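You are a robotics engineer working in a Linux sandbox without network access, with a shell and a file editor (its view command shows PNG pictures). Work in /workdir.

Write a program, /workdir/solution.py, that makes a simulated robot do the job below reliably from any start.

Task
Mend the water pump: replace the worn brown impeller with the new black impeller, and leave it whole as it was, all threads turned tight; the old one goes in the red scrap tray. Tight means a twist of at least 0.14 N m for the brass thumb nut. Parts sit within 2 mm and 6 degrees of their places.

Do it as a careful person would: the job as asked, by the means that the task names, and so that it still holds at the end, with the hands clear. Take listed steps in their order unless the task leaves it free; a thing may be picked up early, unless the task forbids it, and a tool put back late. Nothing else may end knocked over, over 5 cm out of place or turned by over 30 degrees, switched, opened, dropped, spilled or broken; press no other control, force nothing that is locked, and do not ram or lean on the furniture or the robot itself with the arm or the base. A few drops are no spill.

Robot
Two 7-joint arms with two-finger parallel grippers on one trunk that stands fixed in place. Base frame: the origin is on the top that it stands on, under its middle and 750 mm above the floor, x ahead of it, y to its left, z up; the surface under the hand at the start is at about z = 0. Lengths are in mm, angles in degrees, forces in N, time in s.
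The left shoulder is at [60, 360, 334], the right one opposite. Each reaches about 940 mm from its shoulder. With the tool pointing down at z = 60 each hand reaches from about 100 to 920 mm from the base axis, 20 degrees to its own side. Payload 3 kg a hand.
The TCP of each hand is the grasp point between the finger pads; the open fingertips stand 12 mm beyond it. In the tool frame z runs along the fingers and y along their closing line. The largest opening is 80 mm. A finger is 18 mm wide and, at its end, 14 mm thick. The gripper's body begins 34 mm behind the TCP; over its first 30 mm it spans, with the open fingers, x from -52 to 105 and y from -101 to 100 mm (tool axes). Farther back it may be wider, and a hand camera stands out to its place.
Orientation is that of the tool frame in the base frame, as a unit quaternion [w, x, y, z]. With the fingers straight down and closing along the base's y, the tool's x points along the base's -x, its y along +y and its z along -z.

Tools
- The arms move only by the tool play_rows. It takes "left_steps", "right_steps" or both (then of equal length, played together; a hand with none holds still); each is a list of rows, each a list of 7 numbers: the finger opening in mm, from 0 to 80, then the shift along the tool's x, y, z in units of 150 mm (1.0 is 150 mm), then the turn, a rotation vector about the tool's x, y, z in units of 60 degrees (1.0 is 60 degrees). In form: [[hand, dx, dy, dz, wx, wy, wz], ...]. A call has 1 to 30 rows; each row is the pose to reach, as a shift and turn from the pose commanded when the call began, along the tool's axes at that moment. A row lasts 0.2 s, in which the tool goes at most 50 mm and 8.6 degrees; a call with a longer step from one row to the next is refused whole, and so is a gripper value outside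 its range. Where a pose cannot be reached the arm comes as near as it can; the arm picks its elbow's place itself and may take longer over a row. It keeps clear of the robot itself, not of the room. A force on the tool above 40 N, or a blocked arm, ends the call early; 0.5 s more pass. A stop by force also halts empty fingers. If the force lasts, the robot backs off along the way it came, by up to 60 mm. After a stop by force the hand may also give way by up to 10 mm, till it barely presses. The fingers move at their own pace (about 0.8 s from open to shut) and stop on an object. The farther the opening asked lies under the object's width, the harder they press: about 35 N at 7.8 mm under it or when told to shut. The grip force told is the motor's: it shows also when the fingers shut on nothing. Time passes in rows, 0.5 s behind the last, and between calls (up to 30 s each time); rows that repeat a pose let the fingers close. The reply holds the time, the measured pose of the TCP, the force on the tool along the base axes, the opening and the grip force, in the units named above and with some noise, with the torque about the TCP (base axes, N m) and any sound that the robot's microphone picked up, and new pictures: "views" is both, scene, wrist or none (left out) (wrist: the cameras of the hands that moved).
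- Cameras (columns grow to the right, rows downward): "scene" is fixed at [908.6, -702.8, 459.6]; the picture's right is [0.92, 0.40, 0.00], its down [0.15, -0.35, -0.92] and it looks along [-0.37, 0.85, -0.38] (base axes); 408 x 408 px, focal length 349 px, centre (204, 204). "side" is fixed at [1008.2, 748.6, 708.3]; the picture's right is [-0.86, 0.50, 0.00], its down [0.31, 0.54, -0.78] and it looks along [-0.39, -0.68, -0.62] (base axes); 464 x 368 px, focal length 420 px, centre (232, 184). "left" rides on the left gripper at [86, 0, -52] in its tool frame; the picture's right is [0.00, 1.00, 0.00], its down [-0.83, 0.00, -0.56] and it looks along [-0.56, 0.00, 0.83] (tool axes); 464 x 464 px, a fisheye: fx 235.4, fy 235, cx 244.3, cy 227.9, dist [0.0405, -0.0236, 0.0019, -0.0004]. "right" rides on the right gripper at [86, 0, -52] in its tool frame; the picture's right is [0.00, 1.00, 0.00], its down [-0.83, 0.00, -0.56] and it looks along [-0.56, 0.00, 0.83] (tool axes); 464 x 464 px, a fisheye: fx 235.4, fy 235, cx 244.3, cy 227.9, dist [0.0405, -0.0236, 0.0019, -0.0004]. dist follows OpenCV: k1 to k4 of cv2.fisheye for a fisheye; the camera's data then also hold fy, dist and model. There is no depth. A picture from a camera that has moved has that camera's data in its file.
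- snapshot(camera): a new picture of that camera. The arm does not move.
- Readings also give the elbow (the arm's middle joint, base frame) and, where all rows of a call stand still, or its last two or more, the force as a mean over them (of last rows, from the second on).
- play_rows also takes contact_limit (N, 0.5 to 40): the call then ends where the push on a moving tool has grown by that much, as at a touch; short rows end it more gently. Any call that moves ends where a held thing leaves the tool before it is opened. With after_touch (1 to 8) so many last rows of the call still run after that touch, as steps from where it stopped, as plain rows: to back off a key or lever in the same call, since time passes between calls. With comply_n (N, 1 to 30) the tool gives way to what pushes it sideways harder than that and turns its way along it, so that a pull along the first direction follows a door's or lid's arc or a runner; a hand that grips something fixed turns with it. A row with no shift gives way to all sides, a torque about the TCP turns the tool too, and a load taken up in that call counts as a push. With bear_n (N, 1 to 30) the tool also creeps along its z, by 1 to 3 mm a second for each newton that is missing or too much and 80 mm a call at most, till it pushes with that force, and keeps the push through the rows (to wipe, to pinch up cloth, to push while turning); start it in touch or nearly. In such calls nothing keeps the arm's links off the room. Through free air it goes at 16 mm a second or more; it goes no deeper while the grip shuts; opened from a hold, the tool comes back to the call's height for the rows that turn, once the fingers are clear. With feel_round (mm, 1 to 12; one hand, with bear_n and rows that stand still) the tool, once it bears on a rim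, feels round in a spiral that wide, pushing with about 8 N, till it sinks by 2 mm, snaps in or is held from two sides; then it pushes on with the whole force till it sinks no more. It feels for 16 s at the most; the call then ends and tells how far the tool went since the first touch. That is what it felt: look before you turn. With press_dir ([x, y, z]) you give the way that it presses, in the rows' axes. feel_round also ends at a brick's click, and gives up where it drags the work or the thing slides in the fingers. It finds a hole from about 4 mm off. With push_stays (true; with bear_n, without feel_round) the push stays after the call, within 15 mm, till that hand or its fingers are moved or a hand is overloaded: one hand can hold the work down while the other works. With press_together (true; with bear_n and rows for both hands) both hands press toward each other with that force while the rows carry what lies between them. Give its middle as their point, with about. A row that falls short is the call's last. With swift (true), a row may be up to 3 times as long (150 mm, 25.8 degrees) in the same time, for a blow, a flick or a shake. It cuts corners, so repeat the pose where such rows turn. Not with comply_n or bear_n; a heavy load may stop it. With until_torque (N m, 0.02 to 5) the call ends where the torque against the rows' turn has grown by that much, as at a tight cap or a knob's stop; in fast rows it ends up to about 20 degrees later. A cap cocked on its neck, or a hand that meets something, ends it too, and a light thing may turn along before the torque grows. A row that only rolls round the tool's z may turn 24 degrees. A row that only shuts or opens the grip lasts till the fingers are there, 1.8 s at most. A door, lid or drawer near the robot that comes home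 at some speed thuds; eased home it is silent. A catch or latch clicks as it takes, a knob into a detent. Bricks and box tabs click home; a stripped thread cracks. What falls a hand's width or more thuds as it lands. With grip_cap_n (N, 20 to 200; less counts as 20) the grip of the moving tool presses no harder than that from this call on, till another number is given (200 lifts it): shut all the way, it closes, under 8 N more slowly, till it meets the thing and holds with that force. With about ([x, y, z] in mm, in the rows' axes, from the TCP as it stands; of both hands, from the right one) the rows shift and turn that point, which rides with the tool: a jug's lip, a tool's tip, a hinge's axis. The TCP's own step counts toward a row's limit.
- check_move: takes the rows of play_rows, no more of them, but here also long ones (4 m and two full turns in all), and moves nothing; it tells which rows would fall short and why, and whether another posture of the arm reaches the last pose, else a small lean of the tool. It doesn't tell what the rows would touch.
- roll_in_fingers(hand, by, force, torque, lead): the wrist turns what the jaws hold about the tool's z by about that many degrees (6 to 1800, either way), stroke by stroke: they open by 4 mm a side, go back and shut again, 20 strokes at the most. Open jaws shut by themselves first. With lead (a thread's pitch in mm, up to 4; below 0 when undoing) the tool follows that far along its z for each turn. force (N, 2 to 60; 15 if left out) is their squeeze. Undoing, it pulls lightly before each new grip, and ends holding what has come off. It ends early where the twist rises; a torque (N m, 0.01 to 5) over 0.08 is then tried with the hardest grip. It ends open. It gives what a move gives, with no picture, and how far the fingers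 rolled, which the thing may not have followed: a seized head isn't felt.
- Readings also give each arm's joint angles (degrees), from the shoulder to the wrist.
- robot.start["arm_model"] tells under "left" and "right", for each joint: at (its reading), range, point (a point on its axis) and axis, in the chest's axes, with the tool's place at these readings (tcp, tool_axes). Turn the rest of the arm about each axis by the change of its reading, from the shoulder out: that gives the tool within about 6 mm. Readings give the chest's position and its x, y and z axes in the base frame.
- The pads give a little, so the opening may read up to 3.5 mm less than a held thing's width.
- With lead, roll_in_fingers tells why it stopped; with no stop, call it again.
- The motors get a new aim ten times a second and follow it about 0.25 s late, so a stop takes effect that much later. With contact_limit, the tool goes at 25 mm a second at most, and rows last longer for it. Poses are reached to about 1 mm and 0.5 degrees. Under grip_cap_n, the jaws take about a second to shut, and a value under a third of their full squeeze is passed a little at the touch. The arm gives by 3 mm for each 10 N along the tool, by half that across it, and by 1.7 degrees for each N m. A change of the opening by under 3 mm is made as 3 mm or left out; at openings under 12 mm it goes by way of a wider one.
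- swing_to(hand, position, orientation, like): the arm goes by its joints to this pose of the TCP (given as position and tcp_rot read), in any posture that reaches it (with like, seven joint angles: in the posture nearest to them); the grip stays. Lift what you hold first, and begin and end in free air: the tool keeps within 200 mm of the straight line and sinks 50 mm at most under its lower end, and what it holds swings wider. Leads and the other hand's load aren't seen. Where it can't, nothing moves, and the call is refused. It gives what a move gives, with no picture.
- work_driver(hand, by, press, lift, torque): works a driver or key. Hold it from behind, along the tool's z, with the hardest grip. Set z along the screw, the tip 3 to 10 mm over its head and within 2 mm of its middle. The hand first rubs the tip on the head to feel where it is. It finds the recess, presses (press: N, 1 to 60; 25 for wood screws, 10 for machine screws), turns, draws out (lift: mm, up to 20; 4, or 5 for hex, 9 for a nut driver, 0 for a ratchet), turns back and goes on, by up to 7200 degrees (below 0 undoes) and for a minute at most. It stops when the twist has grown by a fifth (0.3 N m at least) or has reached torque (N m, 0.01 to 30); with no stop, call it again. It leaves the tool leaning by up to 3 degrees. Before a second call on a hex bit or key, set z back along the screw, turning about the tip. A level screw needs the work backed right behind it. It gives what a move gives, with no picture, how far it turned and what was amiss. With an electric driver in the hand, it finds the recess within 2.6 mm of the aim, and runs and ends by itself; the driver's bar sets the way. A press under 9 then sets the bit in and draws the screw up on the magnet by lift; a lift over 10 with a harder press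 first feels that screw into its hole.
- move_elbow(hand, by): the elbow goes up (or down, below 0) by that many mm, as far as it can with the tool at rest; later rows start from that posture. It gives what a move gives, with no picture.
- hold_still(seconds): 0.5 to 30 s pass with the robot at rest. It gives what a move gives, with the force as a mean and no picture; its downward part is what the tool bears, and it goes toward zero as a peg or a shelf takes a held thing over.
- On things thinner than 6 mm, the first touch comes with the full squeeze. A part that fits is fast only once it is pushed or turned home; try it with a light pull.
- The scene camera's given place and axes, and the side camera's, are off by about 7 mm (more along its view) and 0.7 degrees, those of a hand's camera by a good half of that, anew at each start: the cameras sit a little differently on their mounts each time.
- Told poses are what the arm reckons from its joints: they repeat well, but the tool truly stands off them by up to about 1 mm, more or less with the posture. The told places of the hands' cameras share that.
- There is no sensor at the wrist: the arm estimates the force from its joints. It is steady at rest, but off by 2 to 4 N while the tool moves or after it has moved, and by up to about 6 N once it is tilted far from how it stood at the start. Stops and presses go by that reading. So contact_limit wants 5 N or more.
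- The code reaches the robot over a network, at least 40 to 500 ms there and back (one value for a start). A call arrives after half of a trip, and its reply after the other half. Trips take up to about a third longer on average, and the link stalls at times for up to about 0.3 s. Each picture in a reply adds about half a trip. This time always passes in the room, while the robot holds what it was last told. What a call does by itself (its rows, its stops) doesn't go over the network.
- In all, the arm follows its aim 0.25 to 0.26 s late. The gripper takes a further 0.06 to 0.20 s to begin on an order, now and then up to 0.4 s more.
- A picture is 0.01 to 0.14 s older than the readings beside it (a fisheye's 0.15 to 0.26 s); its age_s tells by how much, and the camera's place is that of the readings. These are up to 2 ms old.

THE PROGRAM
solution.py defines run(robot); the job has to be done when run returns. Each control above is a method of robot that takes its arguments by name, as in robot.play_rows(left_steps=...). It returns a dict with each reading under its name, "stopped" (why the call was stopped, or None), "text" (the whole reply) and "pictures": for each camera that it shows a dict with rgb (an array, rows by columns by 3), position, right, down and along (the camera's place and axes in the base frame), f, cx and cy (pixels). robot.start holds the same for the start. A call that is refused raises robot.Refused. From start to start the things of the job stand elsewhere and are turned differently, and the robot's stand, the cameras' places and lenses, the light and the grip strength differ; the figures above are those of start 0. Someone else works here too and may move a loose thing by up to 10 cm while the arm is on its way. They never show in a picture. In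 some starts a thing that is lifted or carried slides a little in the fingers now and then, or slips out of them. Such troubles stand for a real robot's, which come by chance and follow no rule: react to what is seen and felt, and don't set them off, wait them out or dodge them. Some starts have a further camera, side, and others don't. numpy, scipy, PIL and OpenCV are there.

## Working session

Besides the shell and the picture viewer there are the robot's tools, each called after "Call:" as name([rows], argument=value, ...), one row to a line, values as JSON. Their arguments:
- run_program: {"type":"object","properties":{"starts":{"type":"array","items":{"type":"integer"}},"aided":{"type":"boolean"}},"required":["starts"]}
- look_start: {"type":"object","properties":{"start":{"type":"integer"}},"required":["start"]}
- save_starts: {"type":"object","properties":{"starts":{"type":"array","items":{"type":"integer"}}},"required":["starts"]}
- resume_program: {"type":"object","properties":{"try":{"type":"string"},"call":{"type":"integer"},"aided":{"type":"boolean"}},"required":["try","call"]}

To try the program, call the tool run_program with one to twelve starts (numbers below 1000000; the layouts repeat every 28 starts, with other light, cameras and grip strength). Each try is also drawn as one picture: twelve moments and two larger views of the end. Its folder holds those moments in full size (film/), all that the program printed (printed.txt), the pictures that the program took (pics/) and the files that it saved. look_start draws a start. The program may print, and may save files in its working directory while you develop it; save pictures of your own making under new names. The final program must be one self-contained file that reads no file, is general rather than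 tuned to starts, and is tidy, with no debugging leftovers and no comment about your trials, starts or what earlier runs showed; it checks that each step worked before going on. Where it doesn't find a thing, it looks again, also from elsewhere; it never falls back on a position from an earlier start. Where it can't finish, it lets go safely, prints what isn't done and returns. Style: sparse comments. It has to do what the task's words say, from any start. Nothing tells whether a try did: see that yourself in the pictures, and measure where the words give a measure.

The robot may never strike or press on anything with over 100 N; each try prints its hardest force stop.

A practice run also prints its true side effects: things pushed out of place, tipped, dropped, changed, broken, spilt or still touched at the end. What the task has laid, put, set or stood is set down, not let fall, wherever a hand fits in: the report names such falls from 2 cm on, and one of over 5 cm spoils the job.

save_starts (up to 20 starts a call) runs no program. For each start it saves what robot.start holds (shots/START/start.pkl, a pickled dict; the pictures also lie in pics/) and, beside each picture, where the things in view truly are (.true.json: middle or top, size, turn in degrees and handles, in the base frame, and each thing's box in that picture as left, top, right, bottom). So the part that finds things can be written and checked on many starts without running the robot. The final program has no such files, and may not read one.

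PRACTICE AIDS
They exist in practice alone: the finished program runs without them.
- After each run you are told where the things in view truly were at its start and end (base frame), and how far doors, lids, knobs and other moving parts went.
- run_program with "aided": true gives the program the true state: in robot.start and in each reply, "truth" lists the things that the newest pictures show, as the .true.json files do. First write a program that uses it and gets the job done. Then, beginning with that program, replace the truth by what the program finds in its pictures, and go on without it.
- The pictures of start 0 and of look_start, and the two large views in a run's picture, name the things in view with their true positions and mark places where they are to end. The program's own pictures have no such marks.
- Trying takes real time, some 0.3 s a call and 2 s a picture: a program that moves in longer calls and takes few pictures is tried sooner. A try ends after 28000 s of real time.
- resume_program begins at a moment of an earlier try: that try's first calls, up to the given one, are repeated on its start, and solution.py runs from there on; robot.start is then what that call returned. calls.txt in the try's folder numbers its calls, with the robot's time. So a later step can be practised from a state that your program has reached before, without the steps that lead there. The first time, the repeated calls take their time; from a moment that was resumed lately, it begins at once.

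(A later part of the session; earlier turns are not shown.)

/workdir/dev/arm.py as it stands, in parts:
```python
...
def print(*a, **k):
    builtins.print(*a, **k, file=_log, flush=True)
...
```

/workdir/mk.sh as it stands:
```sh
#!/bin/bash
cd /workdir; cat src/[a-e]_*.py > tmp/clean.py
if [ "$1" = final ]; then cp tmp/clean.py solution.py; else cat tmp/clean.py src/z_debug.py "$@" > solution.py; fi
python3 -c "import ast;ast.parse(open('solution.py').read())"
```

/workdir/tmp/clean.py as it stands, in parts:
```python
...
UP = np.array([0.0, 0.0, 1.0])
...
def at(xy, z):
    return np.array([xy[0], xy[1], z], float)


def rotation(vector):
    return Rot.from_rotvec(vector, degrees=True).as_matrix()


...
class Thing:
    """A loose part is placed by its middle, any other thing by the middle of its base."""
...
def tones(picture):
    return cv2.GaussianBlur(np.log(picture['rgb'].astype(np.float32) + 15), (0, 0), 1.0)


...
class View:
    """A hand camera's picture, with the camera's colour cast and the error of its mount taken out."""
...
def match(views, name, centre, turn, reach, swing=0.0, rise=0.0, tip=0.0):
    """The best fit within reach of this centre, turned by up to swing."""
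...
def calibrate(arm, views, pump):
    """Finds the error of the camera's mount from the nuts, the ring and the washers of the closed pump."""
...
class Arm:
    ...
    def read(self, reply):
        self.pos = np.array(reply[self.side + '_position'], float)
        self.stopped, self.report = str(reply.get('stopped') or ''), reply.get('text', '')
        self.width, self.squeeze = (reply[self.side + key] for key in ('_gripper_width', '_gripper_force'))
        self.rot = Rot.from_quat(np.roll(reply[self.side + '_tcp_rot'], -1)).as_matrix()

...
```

View /workdir/runs/036_start337/film.png

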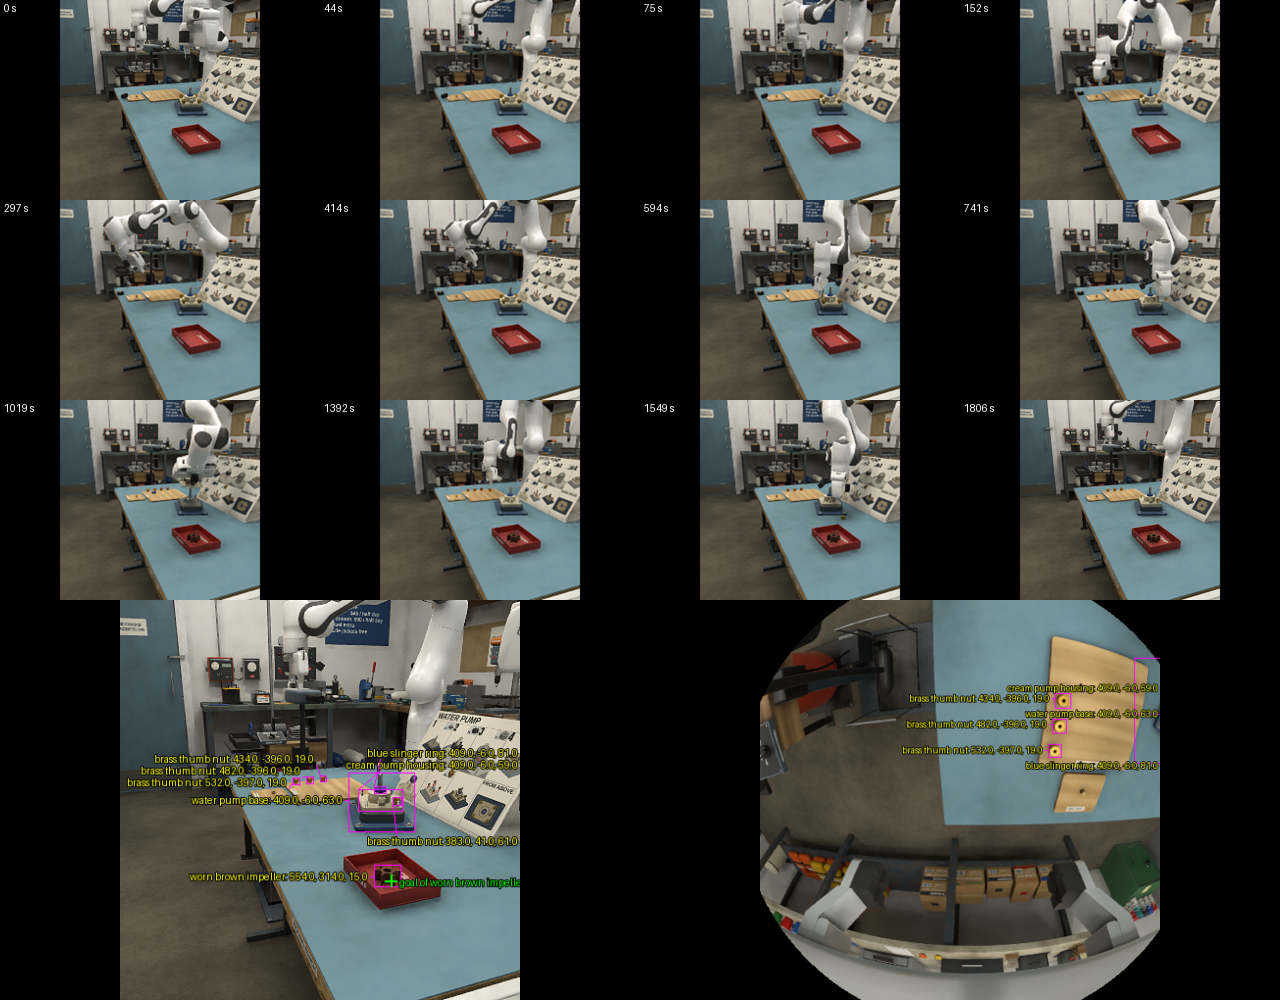

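```bash
cd /workdir; cat src/c_see.py; cat tmp/c243.py; grep -h " pump 0" runs/03[0-4]_*/log.txt 2>/dev/null | awk '{for(i=1;i<=NF;i++) if($i=="pump"){print $(i+1)}}' | sort | uniq -c | awk '{printf "%s:%s ",$2,$1}'
```

```text
# ---------------------------------------------------------------- seeing

def outline(radius, half=(0, 0), centre=(0, 0), count=24):
    """Places and outward normals along a circle or a rounded rectangle."""
    if any(half):
        spread = np.linspace(-1, 1, count // 4)
        rows = [(s * (half[0] + radius), t * half[1], s, 0) for s in (-1, 1) for t in spread] + \
               [(t * half[0], s * (half[1] + radius), 0, s) for s in (-1, 1) for t in spread]
    else:
        rows = [(*(radius * unit(a)), *unit(a)) for a in np.arange(count) * 360 / count]
    return [(np.add(row[:2], centre), at(row[2:], 0)) for row in rows]


def hole(radius, centre=(0, 0), count=8):
    return [(xy, -normal) for xy, normal in outline(radius, centre=centre, count=count)]


def vanes(bend):
    rows = []
    for angle in range(0, 360, 60):
        rows += [(12.3 * unit(angle + 30), at(unit(angle + 30), 0)), (23.2 * unit(angle + bend), at(unit(angle + bend), 0))]
        rows += [(r * unit(angle + bend * r / 23) + 1.9 * unit(angle + side), at(unit(angle + side), 0))
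                 for r in (16.5, 20.5) for side in (-90, 90)]
    return rows


# An edge is (point, normal of its face, way out of that face, normal of a second face). It shows while its own face
# is turned to the camera and the second one is not. An edge without a second face is a marking.

def marks(line, z, side=1):
    return [(at(xy, z), side * UP, normal, 0 * UP) for xy, normal in line]


def rim(line, z, side):
    return [edge for xy, normal in line for edge in
            ((at(xy, z), side * UP, normal, normal), (at(xy, z), normal, side * UP, side * UP))]


def flanks(radius, heights):
    return [(at(radius * unit(a), z), at(unit(a - s * 10), 0), at(unit(a + s * 90), 0), at(unit(a + s * 10), 0))
            for a in range(0, 360, 20) for s in (-1, 1) for z in heights]


def prism(line, low, high):
    return rim(line, high, 1) + rim(line, low, -1) + marks(line[::2], high) + marks(line[::2], low, -1)


def impeller(bend, bore):
    line = vanes(bend) + hole(bore, count=12)
    return marks(line, 22) + marks(line, 0, -1) + prism(line[1:36:6], 0, 22) + flanks(21.5, (4, 11, 18))


WASHERS = [edge for c in BOLTS for edge in marks(outline(9, centre=c, count=8), 13)]
FLANGE = outline(11, (50, 40), count=32)
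EDGES = {name: np.array(edges).transpose(1, 0, 2) for name, edges in {
    'washer': marks(outline(9), 13),
    'open pump': marks(FLANGE, SEAT) + WASHERS + marks(outline(6, count=8), SHAFT_TOP),
    'pump': marks(FLANGE, FLANGE_TOP) + WASHERS + marks(outline(6, count=8), SHAFT_TOP),
    'nut': prism(outline(10.3, count=16), 9, 20) + flanks(10.3, (12, 17)) + marks(hole(3.3), 20) +
           marks(hole(3.3) + outline(7.3, count=8), 0, -1) + rim(outline(7.3, count=12), 0, -1) + flanks(7.3, (2, 6)),
    'ring': prism(outline(16), 0, 10) + flanks(16, (2.5, 7.5)) + marks(hole(7.8), 10) + marks(hole(7.8), 0, -1),
    'cup': prism(outline(26.6), 0, 25) + flanks(26.6, (4, 12.5, 21)) +
           marks(hole(8, count=12), 25) + marks(hole(8, count=12), 24, -1),
    'housing': prism(FLANGE, 0, 7) + marks(outline(29.6, count=16) + hole(7.8), 34) +
               marks(hole(6, (43, 0), 12) + outline(8.5, centre=(43, 0), count=8), 34) +
               marks([row for c in STUDS for row in hole(3.2, c, 4)], 7) + marks(hole(27, count=16), 0, -1),
    'worn impeller': impeller(8, 7.8),
    'new impeller': impeller(0, 10),
    'board': marks(outline(6, (124, 114), count=40), BOARD_TOP),
    'small board': marks(outline(6, (54, 49), count=32), BOARD_TOP),
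    'tray': marks(outline(3, (72, 57), count=32), 30),
}.items()}

# ranges of warmth (red over blue), greenness and lightness, as logarithms
TONES = np.array([[1, 0, -1], [-.5, 1, -.5], [1 / 3, 1 / 3, 1 / 3]], np.float32).T
STEEL, WOOD = [(-.15, .25), (-.04, .06), (3.9, 6)], [(.2, .6), (0, .1), (4.4, 6)]
COLOURS = {'washer': STEEL, 'open pump': STEEL, 'pump': [(-.15, .4), (-.04, .09), (3.9, 6)], 'cup': STEEL,
           'nut': [(.55, 1.3), (.11, .35), (3.9, 6)], 'ring': [(-1.5, -.55), (-.3, .02), (3, 6)],
           'housing': [(.05, .35), (-.02, .09), (4.3, 6)], 'worn impeller': [(.25, .75), (-.12, .02), (3.5, 4.6)],
           'new impeller': [(-.15, .25), (-.06, .06), (2, 4.1)], 'board': WOOD, 'small board': WOOD,
           'tray': [(.5, 1.5), (-.8, -.2), (3, 6)]}
Fit = namedtuple('Fit', 'score centre turn')


def tones(picture):
    return cv2.GaussianBlur(np.log(picture['rgb'].astype(np.float32) + 15), (0, 0), 1.0)


def likeness(samples, name):
    colour = samples @ TONES
    return 1 / (1 + np.sum(((colour - np.clip(colour, *np.transpose(COLOURS[name]))) / [.2, .07, .4]) ** 2, 1))


class View:
    """A hand camera's picture, with the camera's colour cast and the error of its mount taken out."""

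    def __init__(self, picture, arm):
        self.picture, self.tone = picture, tones(picture) - arm.cast
        self.place(arm.mount)
        rows, columns = np.indices(self.tone.shape[:2])
        self.tone[np.hypot(columns - picture['cx'], rows - picture['cy']) > 235] = np.nan
        half = arm.width / 2
        hand = [box((-20, 23), (y, y + 20), (-34, -75)) for y in range(-100, 100, 20)]
        for s in (-1, 1):
            hand += [box((-9, 9), (s * half, s * (half + 14)), (12, -8)),
                     np.vstack([box((-10, 10), (s * (half + 4), s * (half + 16)), (-4,)),
                                box((-12, 12), (s * (half + 16), s * (half + 40)), (-34,))])]
        for piece in hand:
            self.hide(arm.pos + piece @ arm.rot.T)

    def place(self, mount):
        axes = np.array([self.picture[k] for k in ('right', 'down', 'along')], float).T
        self.origin, self.axes = self.picture['position'] + axes @ mount[:3], axes @ rotation(mount[3:])

    def project(self, points):
        x, y, z = np.moveaxis((points - self.origin) @ self.axes, -1, 0)
        off, p = np.hypot(x, y) + 1e-6, self.picture
        angle = np.arctan2(off, z)
        scale = angle * np.polyval(np.r_[p['dist'][3::-1], 1], np.minimum(angle * angle, 2)) / off
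        return np.stack([p['cx'] - .5 + p['f'] * scale * x, p['cy'] - .5 + p['fy'] * scale * y], -1)

    def hide(self, points):
        cv2.fillConvexPoly(self.tone, cv2.convexHull(self.project(points).round().astype(np.int32)), (np.nan,) * 3)

    def sample(self, points):
        pixels = np.resize(self.project(points).astype(np.float32), (len(points) // 500 + 1, 500, 2))
        return cv2.remap(self.tone, pixels, None, cv2.INTER_LINEAR, borderValue=(np.nan,) * 3).reshape(-1, 3)[:len(points)]

    def evidence(self, name, centres, turns, slack):
        """For each pose: how much of the shape's edges the picture shows, how much is in sight, and how much there is."""
        point, normal, out, second = EDGES[name]
        point = point - UP * (KINDS[name].height / 2 if name in KINDS else 0)
        eye = np.einsum('pi,pij->pj', self.origin - centres, turns)
        pose, edge = np.nonzero((eye @ normal.T > np.sum(point * normal, 1)) & (eye @ second.T <= np.sum(point * second, 1)))
        ray = eye[pose] - point[edge]
        reach = np.linalg.norm(ray, axis=1)
        across = np.cross(np.cross(normal, out)[edge], ray)
        length = np.linalg.norm(across, axis=1) + 1e-6
        across *= (np.maximum(slack, 1.3 * reach / self.picture['f']) / length)[:, None]
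        middle, across = np.einsum('pij,kpj->kpi', turns[pose], [point[edge], across])
        inner, outer = (self.sample(centres[pose] + middle + s * across) for s in (-1, 1))
        marking = ~second.any(1)[edge]
        shown = np.tanh(np.linalg.norm(inner - outer, axis=1) / 0.4) * likeness(inner, name)
        shown *= np.where(marking, 1, 1 - 0.4 * likeness(outer, name))
        weight = np.where(marking, np.sum(ray * normal[edge], 1), length) / reach
        return np.array([np.bincount(pose, w * weight, len(centres)) for w in (np.nan_to_num(shown), ~np.isnan(shown), 1)])


def scores(views, name, centres, turns, slack=0.0):
    shown, seen, whole = np.hstack([sum(view.evidence(name, centres[i:i + 2000], turns[i:i + 2000], slack) for view in views)
                                    for i in range(0, len(centres), 2000)])
    return shown / np.maximum(seen, 0.6 * whole + 1e-6)


def refine(views, name, centres, turns, shift, rise, tip, spin):
    """Breeds the best of these poses, scattering them less and less in place, height, lean and yaw."""
    size = np.hypot(*EDGES[name][0, :, :2].T).max()
    keep = int(np.clip(len(centres) // 200, 20, 120))
    for shrink in 0.8 ** np.arange(np.log(0.08 / shift) / np.log(0.8)):
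        score = scores(views, name, centres, turns, min(shift * shrink, size / 4))
        best = np.argsort(-score)[:keep]
        fit = Fit(score[best[0]], centres[best[0]], turns[best[0]])
        parents = np.tile(best, 16 if tip else 8)
        noise = RANDOM.normal(0, shrink, (len(parents), 6)) * [shift, shift, rise, tip, tip, spin]
        noise[:keep] = 0
        centres, turns = centres[parents] + noise[:, :3], rotation(noise[:, 3:]) @ turns[parents]
        keep = max(20, keep * 3 // 4)
    return fit


def match(views, name, centre, turn, reach, swing=0.0, rise=0.0, tip=0.0):
    """The best fit within reach of this centre, turned by up to swing."""
    size = np.hypot(*EDGES[name][0, :, :2].T).max()
    step = min(max(1.5, reach / 8), size / 4, 10)
    spin = min(swing, np.degrees(step / size))
    count = int(200 + 4 * (reach / step) ** 2 * (swing / spin if swing else 1))
    noise = RANDOM.uniform(-1, 1, (count, 6)) * [reach, reach, rise, tip, tip, swing]
    return refine(views, name, centre + noise[:, :3], rotation(noise[:, 3:]) @ turn, step, rise / 2, tip / 2, spin)


def either_way(views, fit):
    """Tells by its outlet which way round the housing lies."""
    fits = [match(views, 'housing', fit.centre, fit.turn * [s, s, 1], 2, 1) for s in (1, -1)]
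    return max(fits, key=lambda fit: fit.score)


def hunt(views, part, things, places, count):
    """The best fit of a part that may lie any way up on the things at these places, from count guesses for each way."""
    floor = skyline(things, places, 0)
    probes = np.c_[places, floor + part.half][:, None] + [at(0.6 * part.kind.radius * unit(a), 0) for a in range(0, 360, 60)]
    samples = [view.sample(probes.reshape(-1, 3)) for view in views]
    colour = sum(np.nan_to_num(likeness(sample, part.name)).reshape(-1, 6).mean(1) for sample in samples)
    chance = colour ** 4 + 1e-9
    step, fits = min(part.kind.radius / 4, 6), []
    for lean, free in [(0, 0), (0, 1)] + [(90, 0), (180, 0), (90, 1)] * (part.name != 'housing'):
        picks = RANDOM.choice(len(places), count, p=chance / chance.sum())
        angles = RANDOM.uniform([0, lean - 45 * free, 0], [360, lean + 45 * free, 360], (count, 3))
        turns = Rot.from_euler('ZYZ', angles, degrees=True).as_matrix()
        centres = np.c_[places[picks], floor[picks] + np.max(-turns[:, 2] @ part.hull[::2].T, axis=1)]
        fit = refine(views, part.name, centres, turns, step, step * free, 12 * free, 15)
        fits.append(fit._replace(score=fit.score + (-0.06 if free else 0.06 * (lean == 90))))
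    fit = max(fits, key=lambda fit: fit.score)
    return either_way(views, fit) if part.name == 'housing' else fit


def calibrate(arm, views, pump):
    """Finds the error of the camera's mount from the nuts, the ring and the washers of the closed pump."""
    marks = [('nut', c, FLANGE_TOP + 10, 10) for c in STUDS] + [('ring', (0, 0), DOME_TOP + 5, 5)] + \
            [('washer', c, 0, 13) for c in BOLTS]
    found = []
    for view in views:
        whole = match([view], 'pump', pump.centre, pump.turn, 15, 5)
        for name, place, z, top in marks:
            fit = match([view], name, whole.centre + whole.turn @ at(place, z), np.eye(3), 4)
            if fit.score > 0.35:
                found.append((view, at(place, z + top), view.project(fit.centre + UP * top)))

    def misses(guess):
        turn = rotation(UP * (pump.yaw + guess[8]))
        for view in views:
            view.place(guess[:6])
        return np.concatenate([view.project(pump.centre + at(guess[6:8], 0) + turn @ point) - pixel
                               for view, point, pixel in found] + [guess[:3] / 20, guess[3:6] / 2])

    result = least_squares(misses, np.zeros(9), loss='soft_l1', f_scale=0.3)
    if len(found) < 18 or np.median(abs(result.fun)) > 0.8:
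        return False
    misses(result.x)
    arm.mount = result.x[:6]
    pump.centre, pump.turn = pump.centre + at(result.x[6:8], 0), rotation(UP * (pump.yaw + result.x[8]))
    return True
import glob,json,types
exec(open('/workdir/tmp/final_candidate.py').read())
np.set_printoptions(suppress=True,precision=1)
P=sorted(glob.glob('runs/030_start243/pics/*.png'))[4:]
calls=[int(l.split()[0]) for l in open('runs/030_start243/calls.txt') if 'snapshot' in l]
def view(c):
    f=P[calls.index(c)]; d=json.load(open(f[:-4]+'.json')); d['rgb']=cv2.imread(f)[...,::-1]
    d['position']=np.array(d['position']); a=types.SimpleNamespace(cast=0,mount=np.zeros(6),width=80,pos=np.array([0,0,2000.]),rot=np.eye(3)); 
    t=np.median(tones(d)[425:445,200:290],axis=(0,1)); a.cast=t-t.mean(); View.hide=lambda s,p:None
    return View(d,a)
v=view(147); xs=np.arange(250,800,2.); ys=np.arange(-800,100,2.)
pts=np.array([(x,y,0) for x in xs for y in ys]); px=v.project(pts).astype(np.float32).reshape(len(xs),len(ys),2)
im=cv2.remap(np.ascontiguousarray(v.picture['rgb'][...,::-1]),px,None,cv2.INTER_LINEAR); im=cv2.resize(im,None,fx=2,fy=2)
for y in range(-800,100,100): cv2.line(im,(y+800,0),(y+800,549),(0,255,255),1); cv2.putText(im,str(y),(y+802,12),0,.45,(0,255,255),1)
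for x in range(300,800,100): cv2.line(im,(0,x-250),(900,x-250),(0,255,255),1); cv2.putText(im,str(x),(2,x-252),0,.45,(0,255,255),1)
cv2.imwrite('tmp/top243.png',im)
0.54:3 0.55:1 0.59:1 0.61:1 0.62:3 0.63:2 0.65:2 0.66:7 0.68:4 0.69:6 0.70:1 0.71:3 0.72:1 0.74:1 0.75:2 0.76:6 0.77:1 0.79:4 0.80:4 0.81:1 0.82:3 0.83:1 0.84:3 0.85:5 0.86:7 0.87:7 0.88:11 0.90:2 0.91:2 0.93:1 
```

```bash
cd /workdir; ls runs/036_start337/pics | grep png | wc -l; ls runs/036_start337/pics | grep png | head -8; cat > tmp/c337.py <<'E'
import glob,json,types,os
exec(open('/workdir/tmp/clean.py').read())
np.set_printoptions(suppress=True,precision=2)
def load(f):
    d=json.load(open(f[:-4]+'.json')); d['rgb']=cv2.imread(f)[...,::-1]; d['position']=np.array(d['position']); return d
def armof(d,cast,mount,width):
    r,dn,a=(np.array(d[k]) for k in ('right','down','along')); x=-0.83*dn-0.56*a; z=-0.56*dn+0.83*a
    return types.SimpleNamespace(cast=cast,mount=mount,width=width,pos=d['position']-86*x+52*z,rot=np.c_[x,r,z])
def castof(d):
    t=np.median(tones(d)[425:445,200:290],axis=(0,1)); return t-t.mean()
A=[f for f in sorted(glob.glob('runs/035_start337/pics/*_right.png')) if not os.path.basename(f).startswith('000')]
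cast=castof(load(A[0])); print(A[:5],cast)
pump=Thing('pump',(408,-4),0,73)
ds=[load(f) for f in A[1:4]]; arm=armof(ds[0],cast,np.zeros(6),80)
print(calibrate(arm,[View(d,armof(d,cast,np.zeros(6),80)) for d in ds],pump),arm.mount,pump.centre,pump.yaw)
M=json.load(open('runs/036_start337/meta.json'))
B=[f for f in sorted(glob.glob('runs/036_start337/pics/*.png'))][-len(M):]
for n in (18,19,20,37,38,39):
    m=M[n-1]; d=load(B[n-1]); t=[t for t in m['truth'] if t['name']=='water pump base'][0]
    for nm,c,mo in (('shim',np.array(m['cast']),np.zeros(6)),('cast only',cast,np.zeros(6)),('mount only',np.array(m['cast']),arm.mount),('real',cast,arm.mount)):
        v=View(d,armof(d,c,mo,m['w']))
        f=match([v],'pump',at(t['centre'],0),rotation(UP*t['yaw']),8,4)
        print(n,nm,c,'%.2f'%f.score,(f.centre-t['centre'])[:2])
print(B[17],B[36])
E
python3 tmp/c337.py
```

```text
39
517_left.png
518_right.png
521_right.png
523_right.png
525_right.png
528_right.png
530_right.png
532_right.png
['runs/035_start337/pics/002_right.png', 'runs/035_start337/pics/024_right.png', 'runs/035_start337/pics/027_right.png', 'runs/035_start337/pics/030_right.png', 'runs/035_start337/pics/034_right.png'] [ 0.03  0.02 -0.05]
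True [ 1.76  0.64 12.55  0.02 -0.1  -0.32] [407.18  -5.27   0.  ] 72.96346706158866
18 shim [ 0.03  0.02 -0.05] 0.49 [ 8.83 -1.51]
18 cast only [ 0.03  0.02 -0.05] 0.49 [ 8.83 -1.55]
18 mount only [ 0.03  0.02 -0.05] 0.74 [-0.81  0.08]
18 real [ 0.03  0.02 -0.05] 0.74 [-0.81  0.11]
19 shim [ 0.03  0.02 -0.05] 0.44 [7.61 0.14]
19 cast only [ 0.03  0.02 -0.05] 0.44 [7.62 0.15]
19 mount only [ 0.03  0.02 -0.05] 0.67 [-0.56 -0.29]
19 real [ 0.03  0.02 -0.05] 0.67 [-0.54 -0.27]
20 shim [ 0.03  0.02 -0.05] 0.49 [ 8.12 -1.61]
20 cast only [ 0.03  0.02 -0.05] 0.49 [ 8.15 -1.6 ]
20 mount only [ 0.03  0.02 -0.05] 0.73 [-1.48 -0.84]
20 real [ 0.03  0.02 -0.05] 0.73 [-1.44 -0.85]
37 shim [ 0.03  0.02 -0.05] 0.52 [ 8.55 -1.56]
37 cast only [ 0.03  0.02 -0.05] 0.52 [ 8.55 -1.56]
37 mount only [ 0.03  0.02 -0.05] 0.73 [-1.07 -0.5 ]
37 real [ 0.03  0.02 -0.05] 0.73 [-1.28 -0.53]
38 shim [ 0.03  0.02 -0.05] 0.47 [ 8.88 -1.64]
38 cast only [ 0.03  0.02 -0.05] 0.47 [ 8.9 -1.6]
38 mount only [ 0.03  0.02 -0.05] 0.68 [-1.22 -0.9 ]
38 real [ 0.03  0.02 -0.05] 0.68 [-1.26 -0.88]
39 shim [ 0.03  0.02 -0.05] 0.47 [ 7.64 -0.58]
39 cast only [ 0.03  0.02 -0.05] 0.47 [ 7.6  -0.58]
39 mount only [ 0.03  0.02 -0.05] 0.68 [-1.6  -1.15]
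39 real [ 0.03  0.02 -0.05] 0.68 [-1.59 -1.07]
runs/036_start337/pics/586_right.png runs/036_start337/pics/737_right.png
```

```bash
cd /workdir; ./mk.sh final; cp solution.py tmp/final_candidate3.py; nproc; (for s in 1 2 3 4; do timeout 400 python3 dev/fake2.py "[$s,$((s+10))]" 0.004 2>&1 | tail -3 | cut -c1-220 & done; wait); ./mk.sh final; cmp solution.py tmp/final_candidate3.py && echo same; diff tmp/final_candidate2.py solution.py; python3 -m pyflakes solution.py 2>&1 | head
```

```text
2
1 OK  t 1088 pics 80 ['moved nut', 'back housing', 'back cup']
11 OK  t 1071 pics 78 ['moved nut', 'back housing']
2 OK  t 1165 pics 90 ['drop nut 90', 'drop new impeller 0', 'moved new impeller', 'back nut', 'drop nut 0']
12 OK  t 1078 pics 83 ['drop nut 180', 'moved nut', 'back housing']
4 OK  t 1134 pics 89 ['drop ring 0', 'moved cup', 'back worn impeller', 'drop worn impeller 90', 'HIT 13 [541.8 286.9  51.5]']
14 OK  t 1112 pics 84 ['moved nut', 'drop nut 90', 'HIT 3 [462.    6.7  59. ]', 'drop cup 90', 'HIT 2 [462.1   6.8  59. ]']
3 OK  t 1315 pics 114 ['drop nut 180', 'drop worn impeller 180', 'drop worn impeller 90', 'drop worn impeller 0', 'back new impeller', 'back housing', 'moved nut']
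13 OK  t 1191 pics 93 ['back nut', 'drop nut 90', 'back worn impeller', 'drop nut 0', 'drop nut 90']
same
856c856,859
<         tilt = righting(arm.twist[:, 2])[0]
---
>         tilt, lean = righting(arm.twist[:, 2])
>         rolls, next_hold, next_tilt = [0], part.kind.hold + 1, SLANT * (part.name != 'nut')
>         if lean > 15:  # it may roll onto its side, and is then taken at the opposite tilt
>             rolls, next_hold, next_tilt = [-20, 0, 20], part.kind.radius + 5, min(TILTS) + max(TILTS) - tilt
871,872c874,875
<                 again = pose_at(xy, floor + part.kind.hold + 1, yaw - wish, SLANT * (part.name != 'nut'))
<                 if all(lowest(things, p, hand, 4) < p[2] for p in (pose, again)):
---
>                 again = [pose_at(xy + roll * unit(yaw), floor + next_hold, yaw - wish, next_tilt) for roll in rolls]
>                 if all(lowest(things, p, hand, 4) < p[2] for p in [pose] + again):
python3.13: No module named pyflakes
```

```bash
cd /workdir; grep -n "HIT\|exec(\|open(" dev/fake2.py | cut -c1-240; sed -n 1,12p dev/fake2.py | cut -c1-200
```

```text
4:src=''.join(open(f'/workdir/src/{n}.py').read() for n in('a_base','b_world','c_see','d_arm','e_job')); open('/workdir/tmp/clean.py','w').write(src)
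5:exec(compile(src,'/workdir/tmp/clean.py','exec'))
34:        s.start=pickle.load(open(f'/workdir/shots/{n}/start.pkl','rb')); d=layout(n); s.slip=slip; s.ev=[]; s.pics=0; s.moved=not slip
79:                if bad>1 and not any(e.startswith('HIT') for e in s.ev[-1:]): s.ev.append('HIT %.0f %s'%(bad,s.P[h]))
# logic test: kinematic robot, vision replaced by truth; slips and moves by chance
import sys,pickle,copy,types,traceback,numpy as np
sys.path.insert(0,'/workdir'); from kin import layout
src=''.join(open(f'/workdir/src/{n}.py').read() for n in('a_base','b_world','c_see','d_arm','e_job')); open('/workdir/tmp/clean.py','w').write(src)
exec(compile(src,'/workdir/tmp/clean.py','exec'))
time=types.SimpleNamespace(sleep=lambda s:0); np.set_printoptions(suppress=True,precision=1,linewidth=200)
class View:
    def __init__(s,p,arm): s.picture={'rgb':np.zeros((464,464,3))}; s.hidden=[]
    def hide(s,p): s.hidden.append(p.mean(0))
def scores(views,name,c,t,slack): return [match(views,name,c[0],t[0],3,3).score]
def calibrate(arm,views,pump): return True
def visible(t):
```

```bash
cd /workdir; sed 's#/workdir/src/#/workdir/src_cand2/#; s#/workdir/tmp/clean.py#/workdir/tmp/clean_old.py#g' dev/fake2.py > tmp/fake_old.py; (timeout 300 python3 tmp/fake_old.py "[4]" 0.004 | tail -1 | cut -c1-200 & timeout 300 python3 tmp/fake_old.py "[14]" 0.004 | tail -1 | cut -c1-200; wait); sed -n 70,80p dev/fake2.py | cut -c1-260; cmp solution.py tmp/final_candidate3.py && echo same
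```

```text
4 OK  t 1134 pics 89 ['drop ring 0', 'moved cup', 'back worn impeller', 'drop worn impeller 90', 'HIT 13 [541.8 286.9  51.5]']
14 OK  t 1206 pics 96 ['moved nut', 'drop nut 90', 'HIT 3 [462.    6.7  59. ]', 'drop cup 90', 'HIT 3 [461.6   7.1  59. ]', 'drop worn impeller 0', 'HIT 2 [462.2   7.1  59. ]', 'drop ring 0']
                if not(t.name=='nut' and t.mounted and t.z<f):
                    if t.z-f>8: s.ev.append('FALL %s %.0f'%(t.name,t.z-f))
                    t.settle(f)
            elif t is None and w in(0,25,35):
                c=[t for t in s.T if t.kind and t.kind.grip==w and distance(t.xy,s.P[h])<12 and abs(t.centre[2]+5-s.P[h][2])<14 and visible(t)]
                if c: t=s.held=c[-1] if len(c)==1 else max(c,key=lambda t:t.centre[2]); s.off=(t.centre-s.P[h])@M; s.tw=M.T@t.turn
            t=s.held
            if t is None:
                bad=lowest([o for o in s.T if distance(o.xy,s.P[h])>14 or not o.kind],np.r_[s.P[h],Rot.from_matrix(M*[-1,1,-1]).as_euler('ZXY',degrees=True)[[0,2,1]]],hand_points(w),0)-s.P[h][2]
                if bad>1 and not any(e.startswith('HIT') for e in s.ev[-1:]): s.ev.append('HIT %.0f %s'%(bad,s.P[h]))
                continue
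same
```

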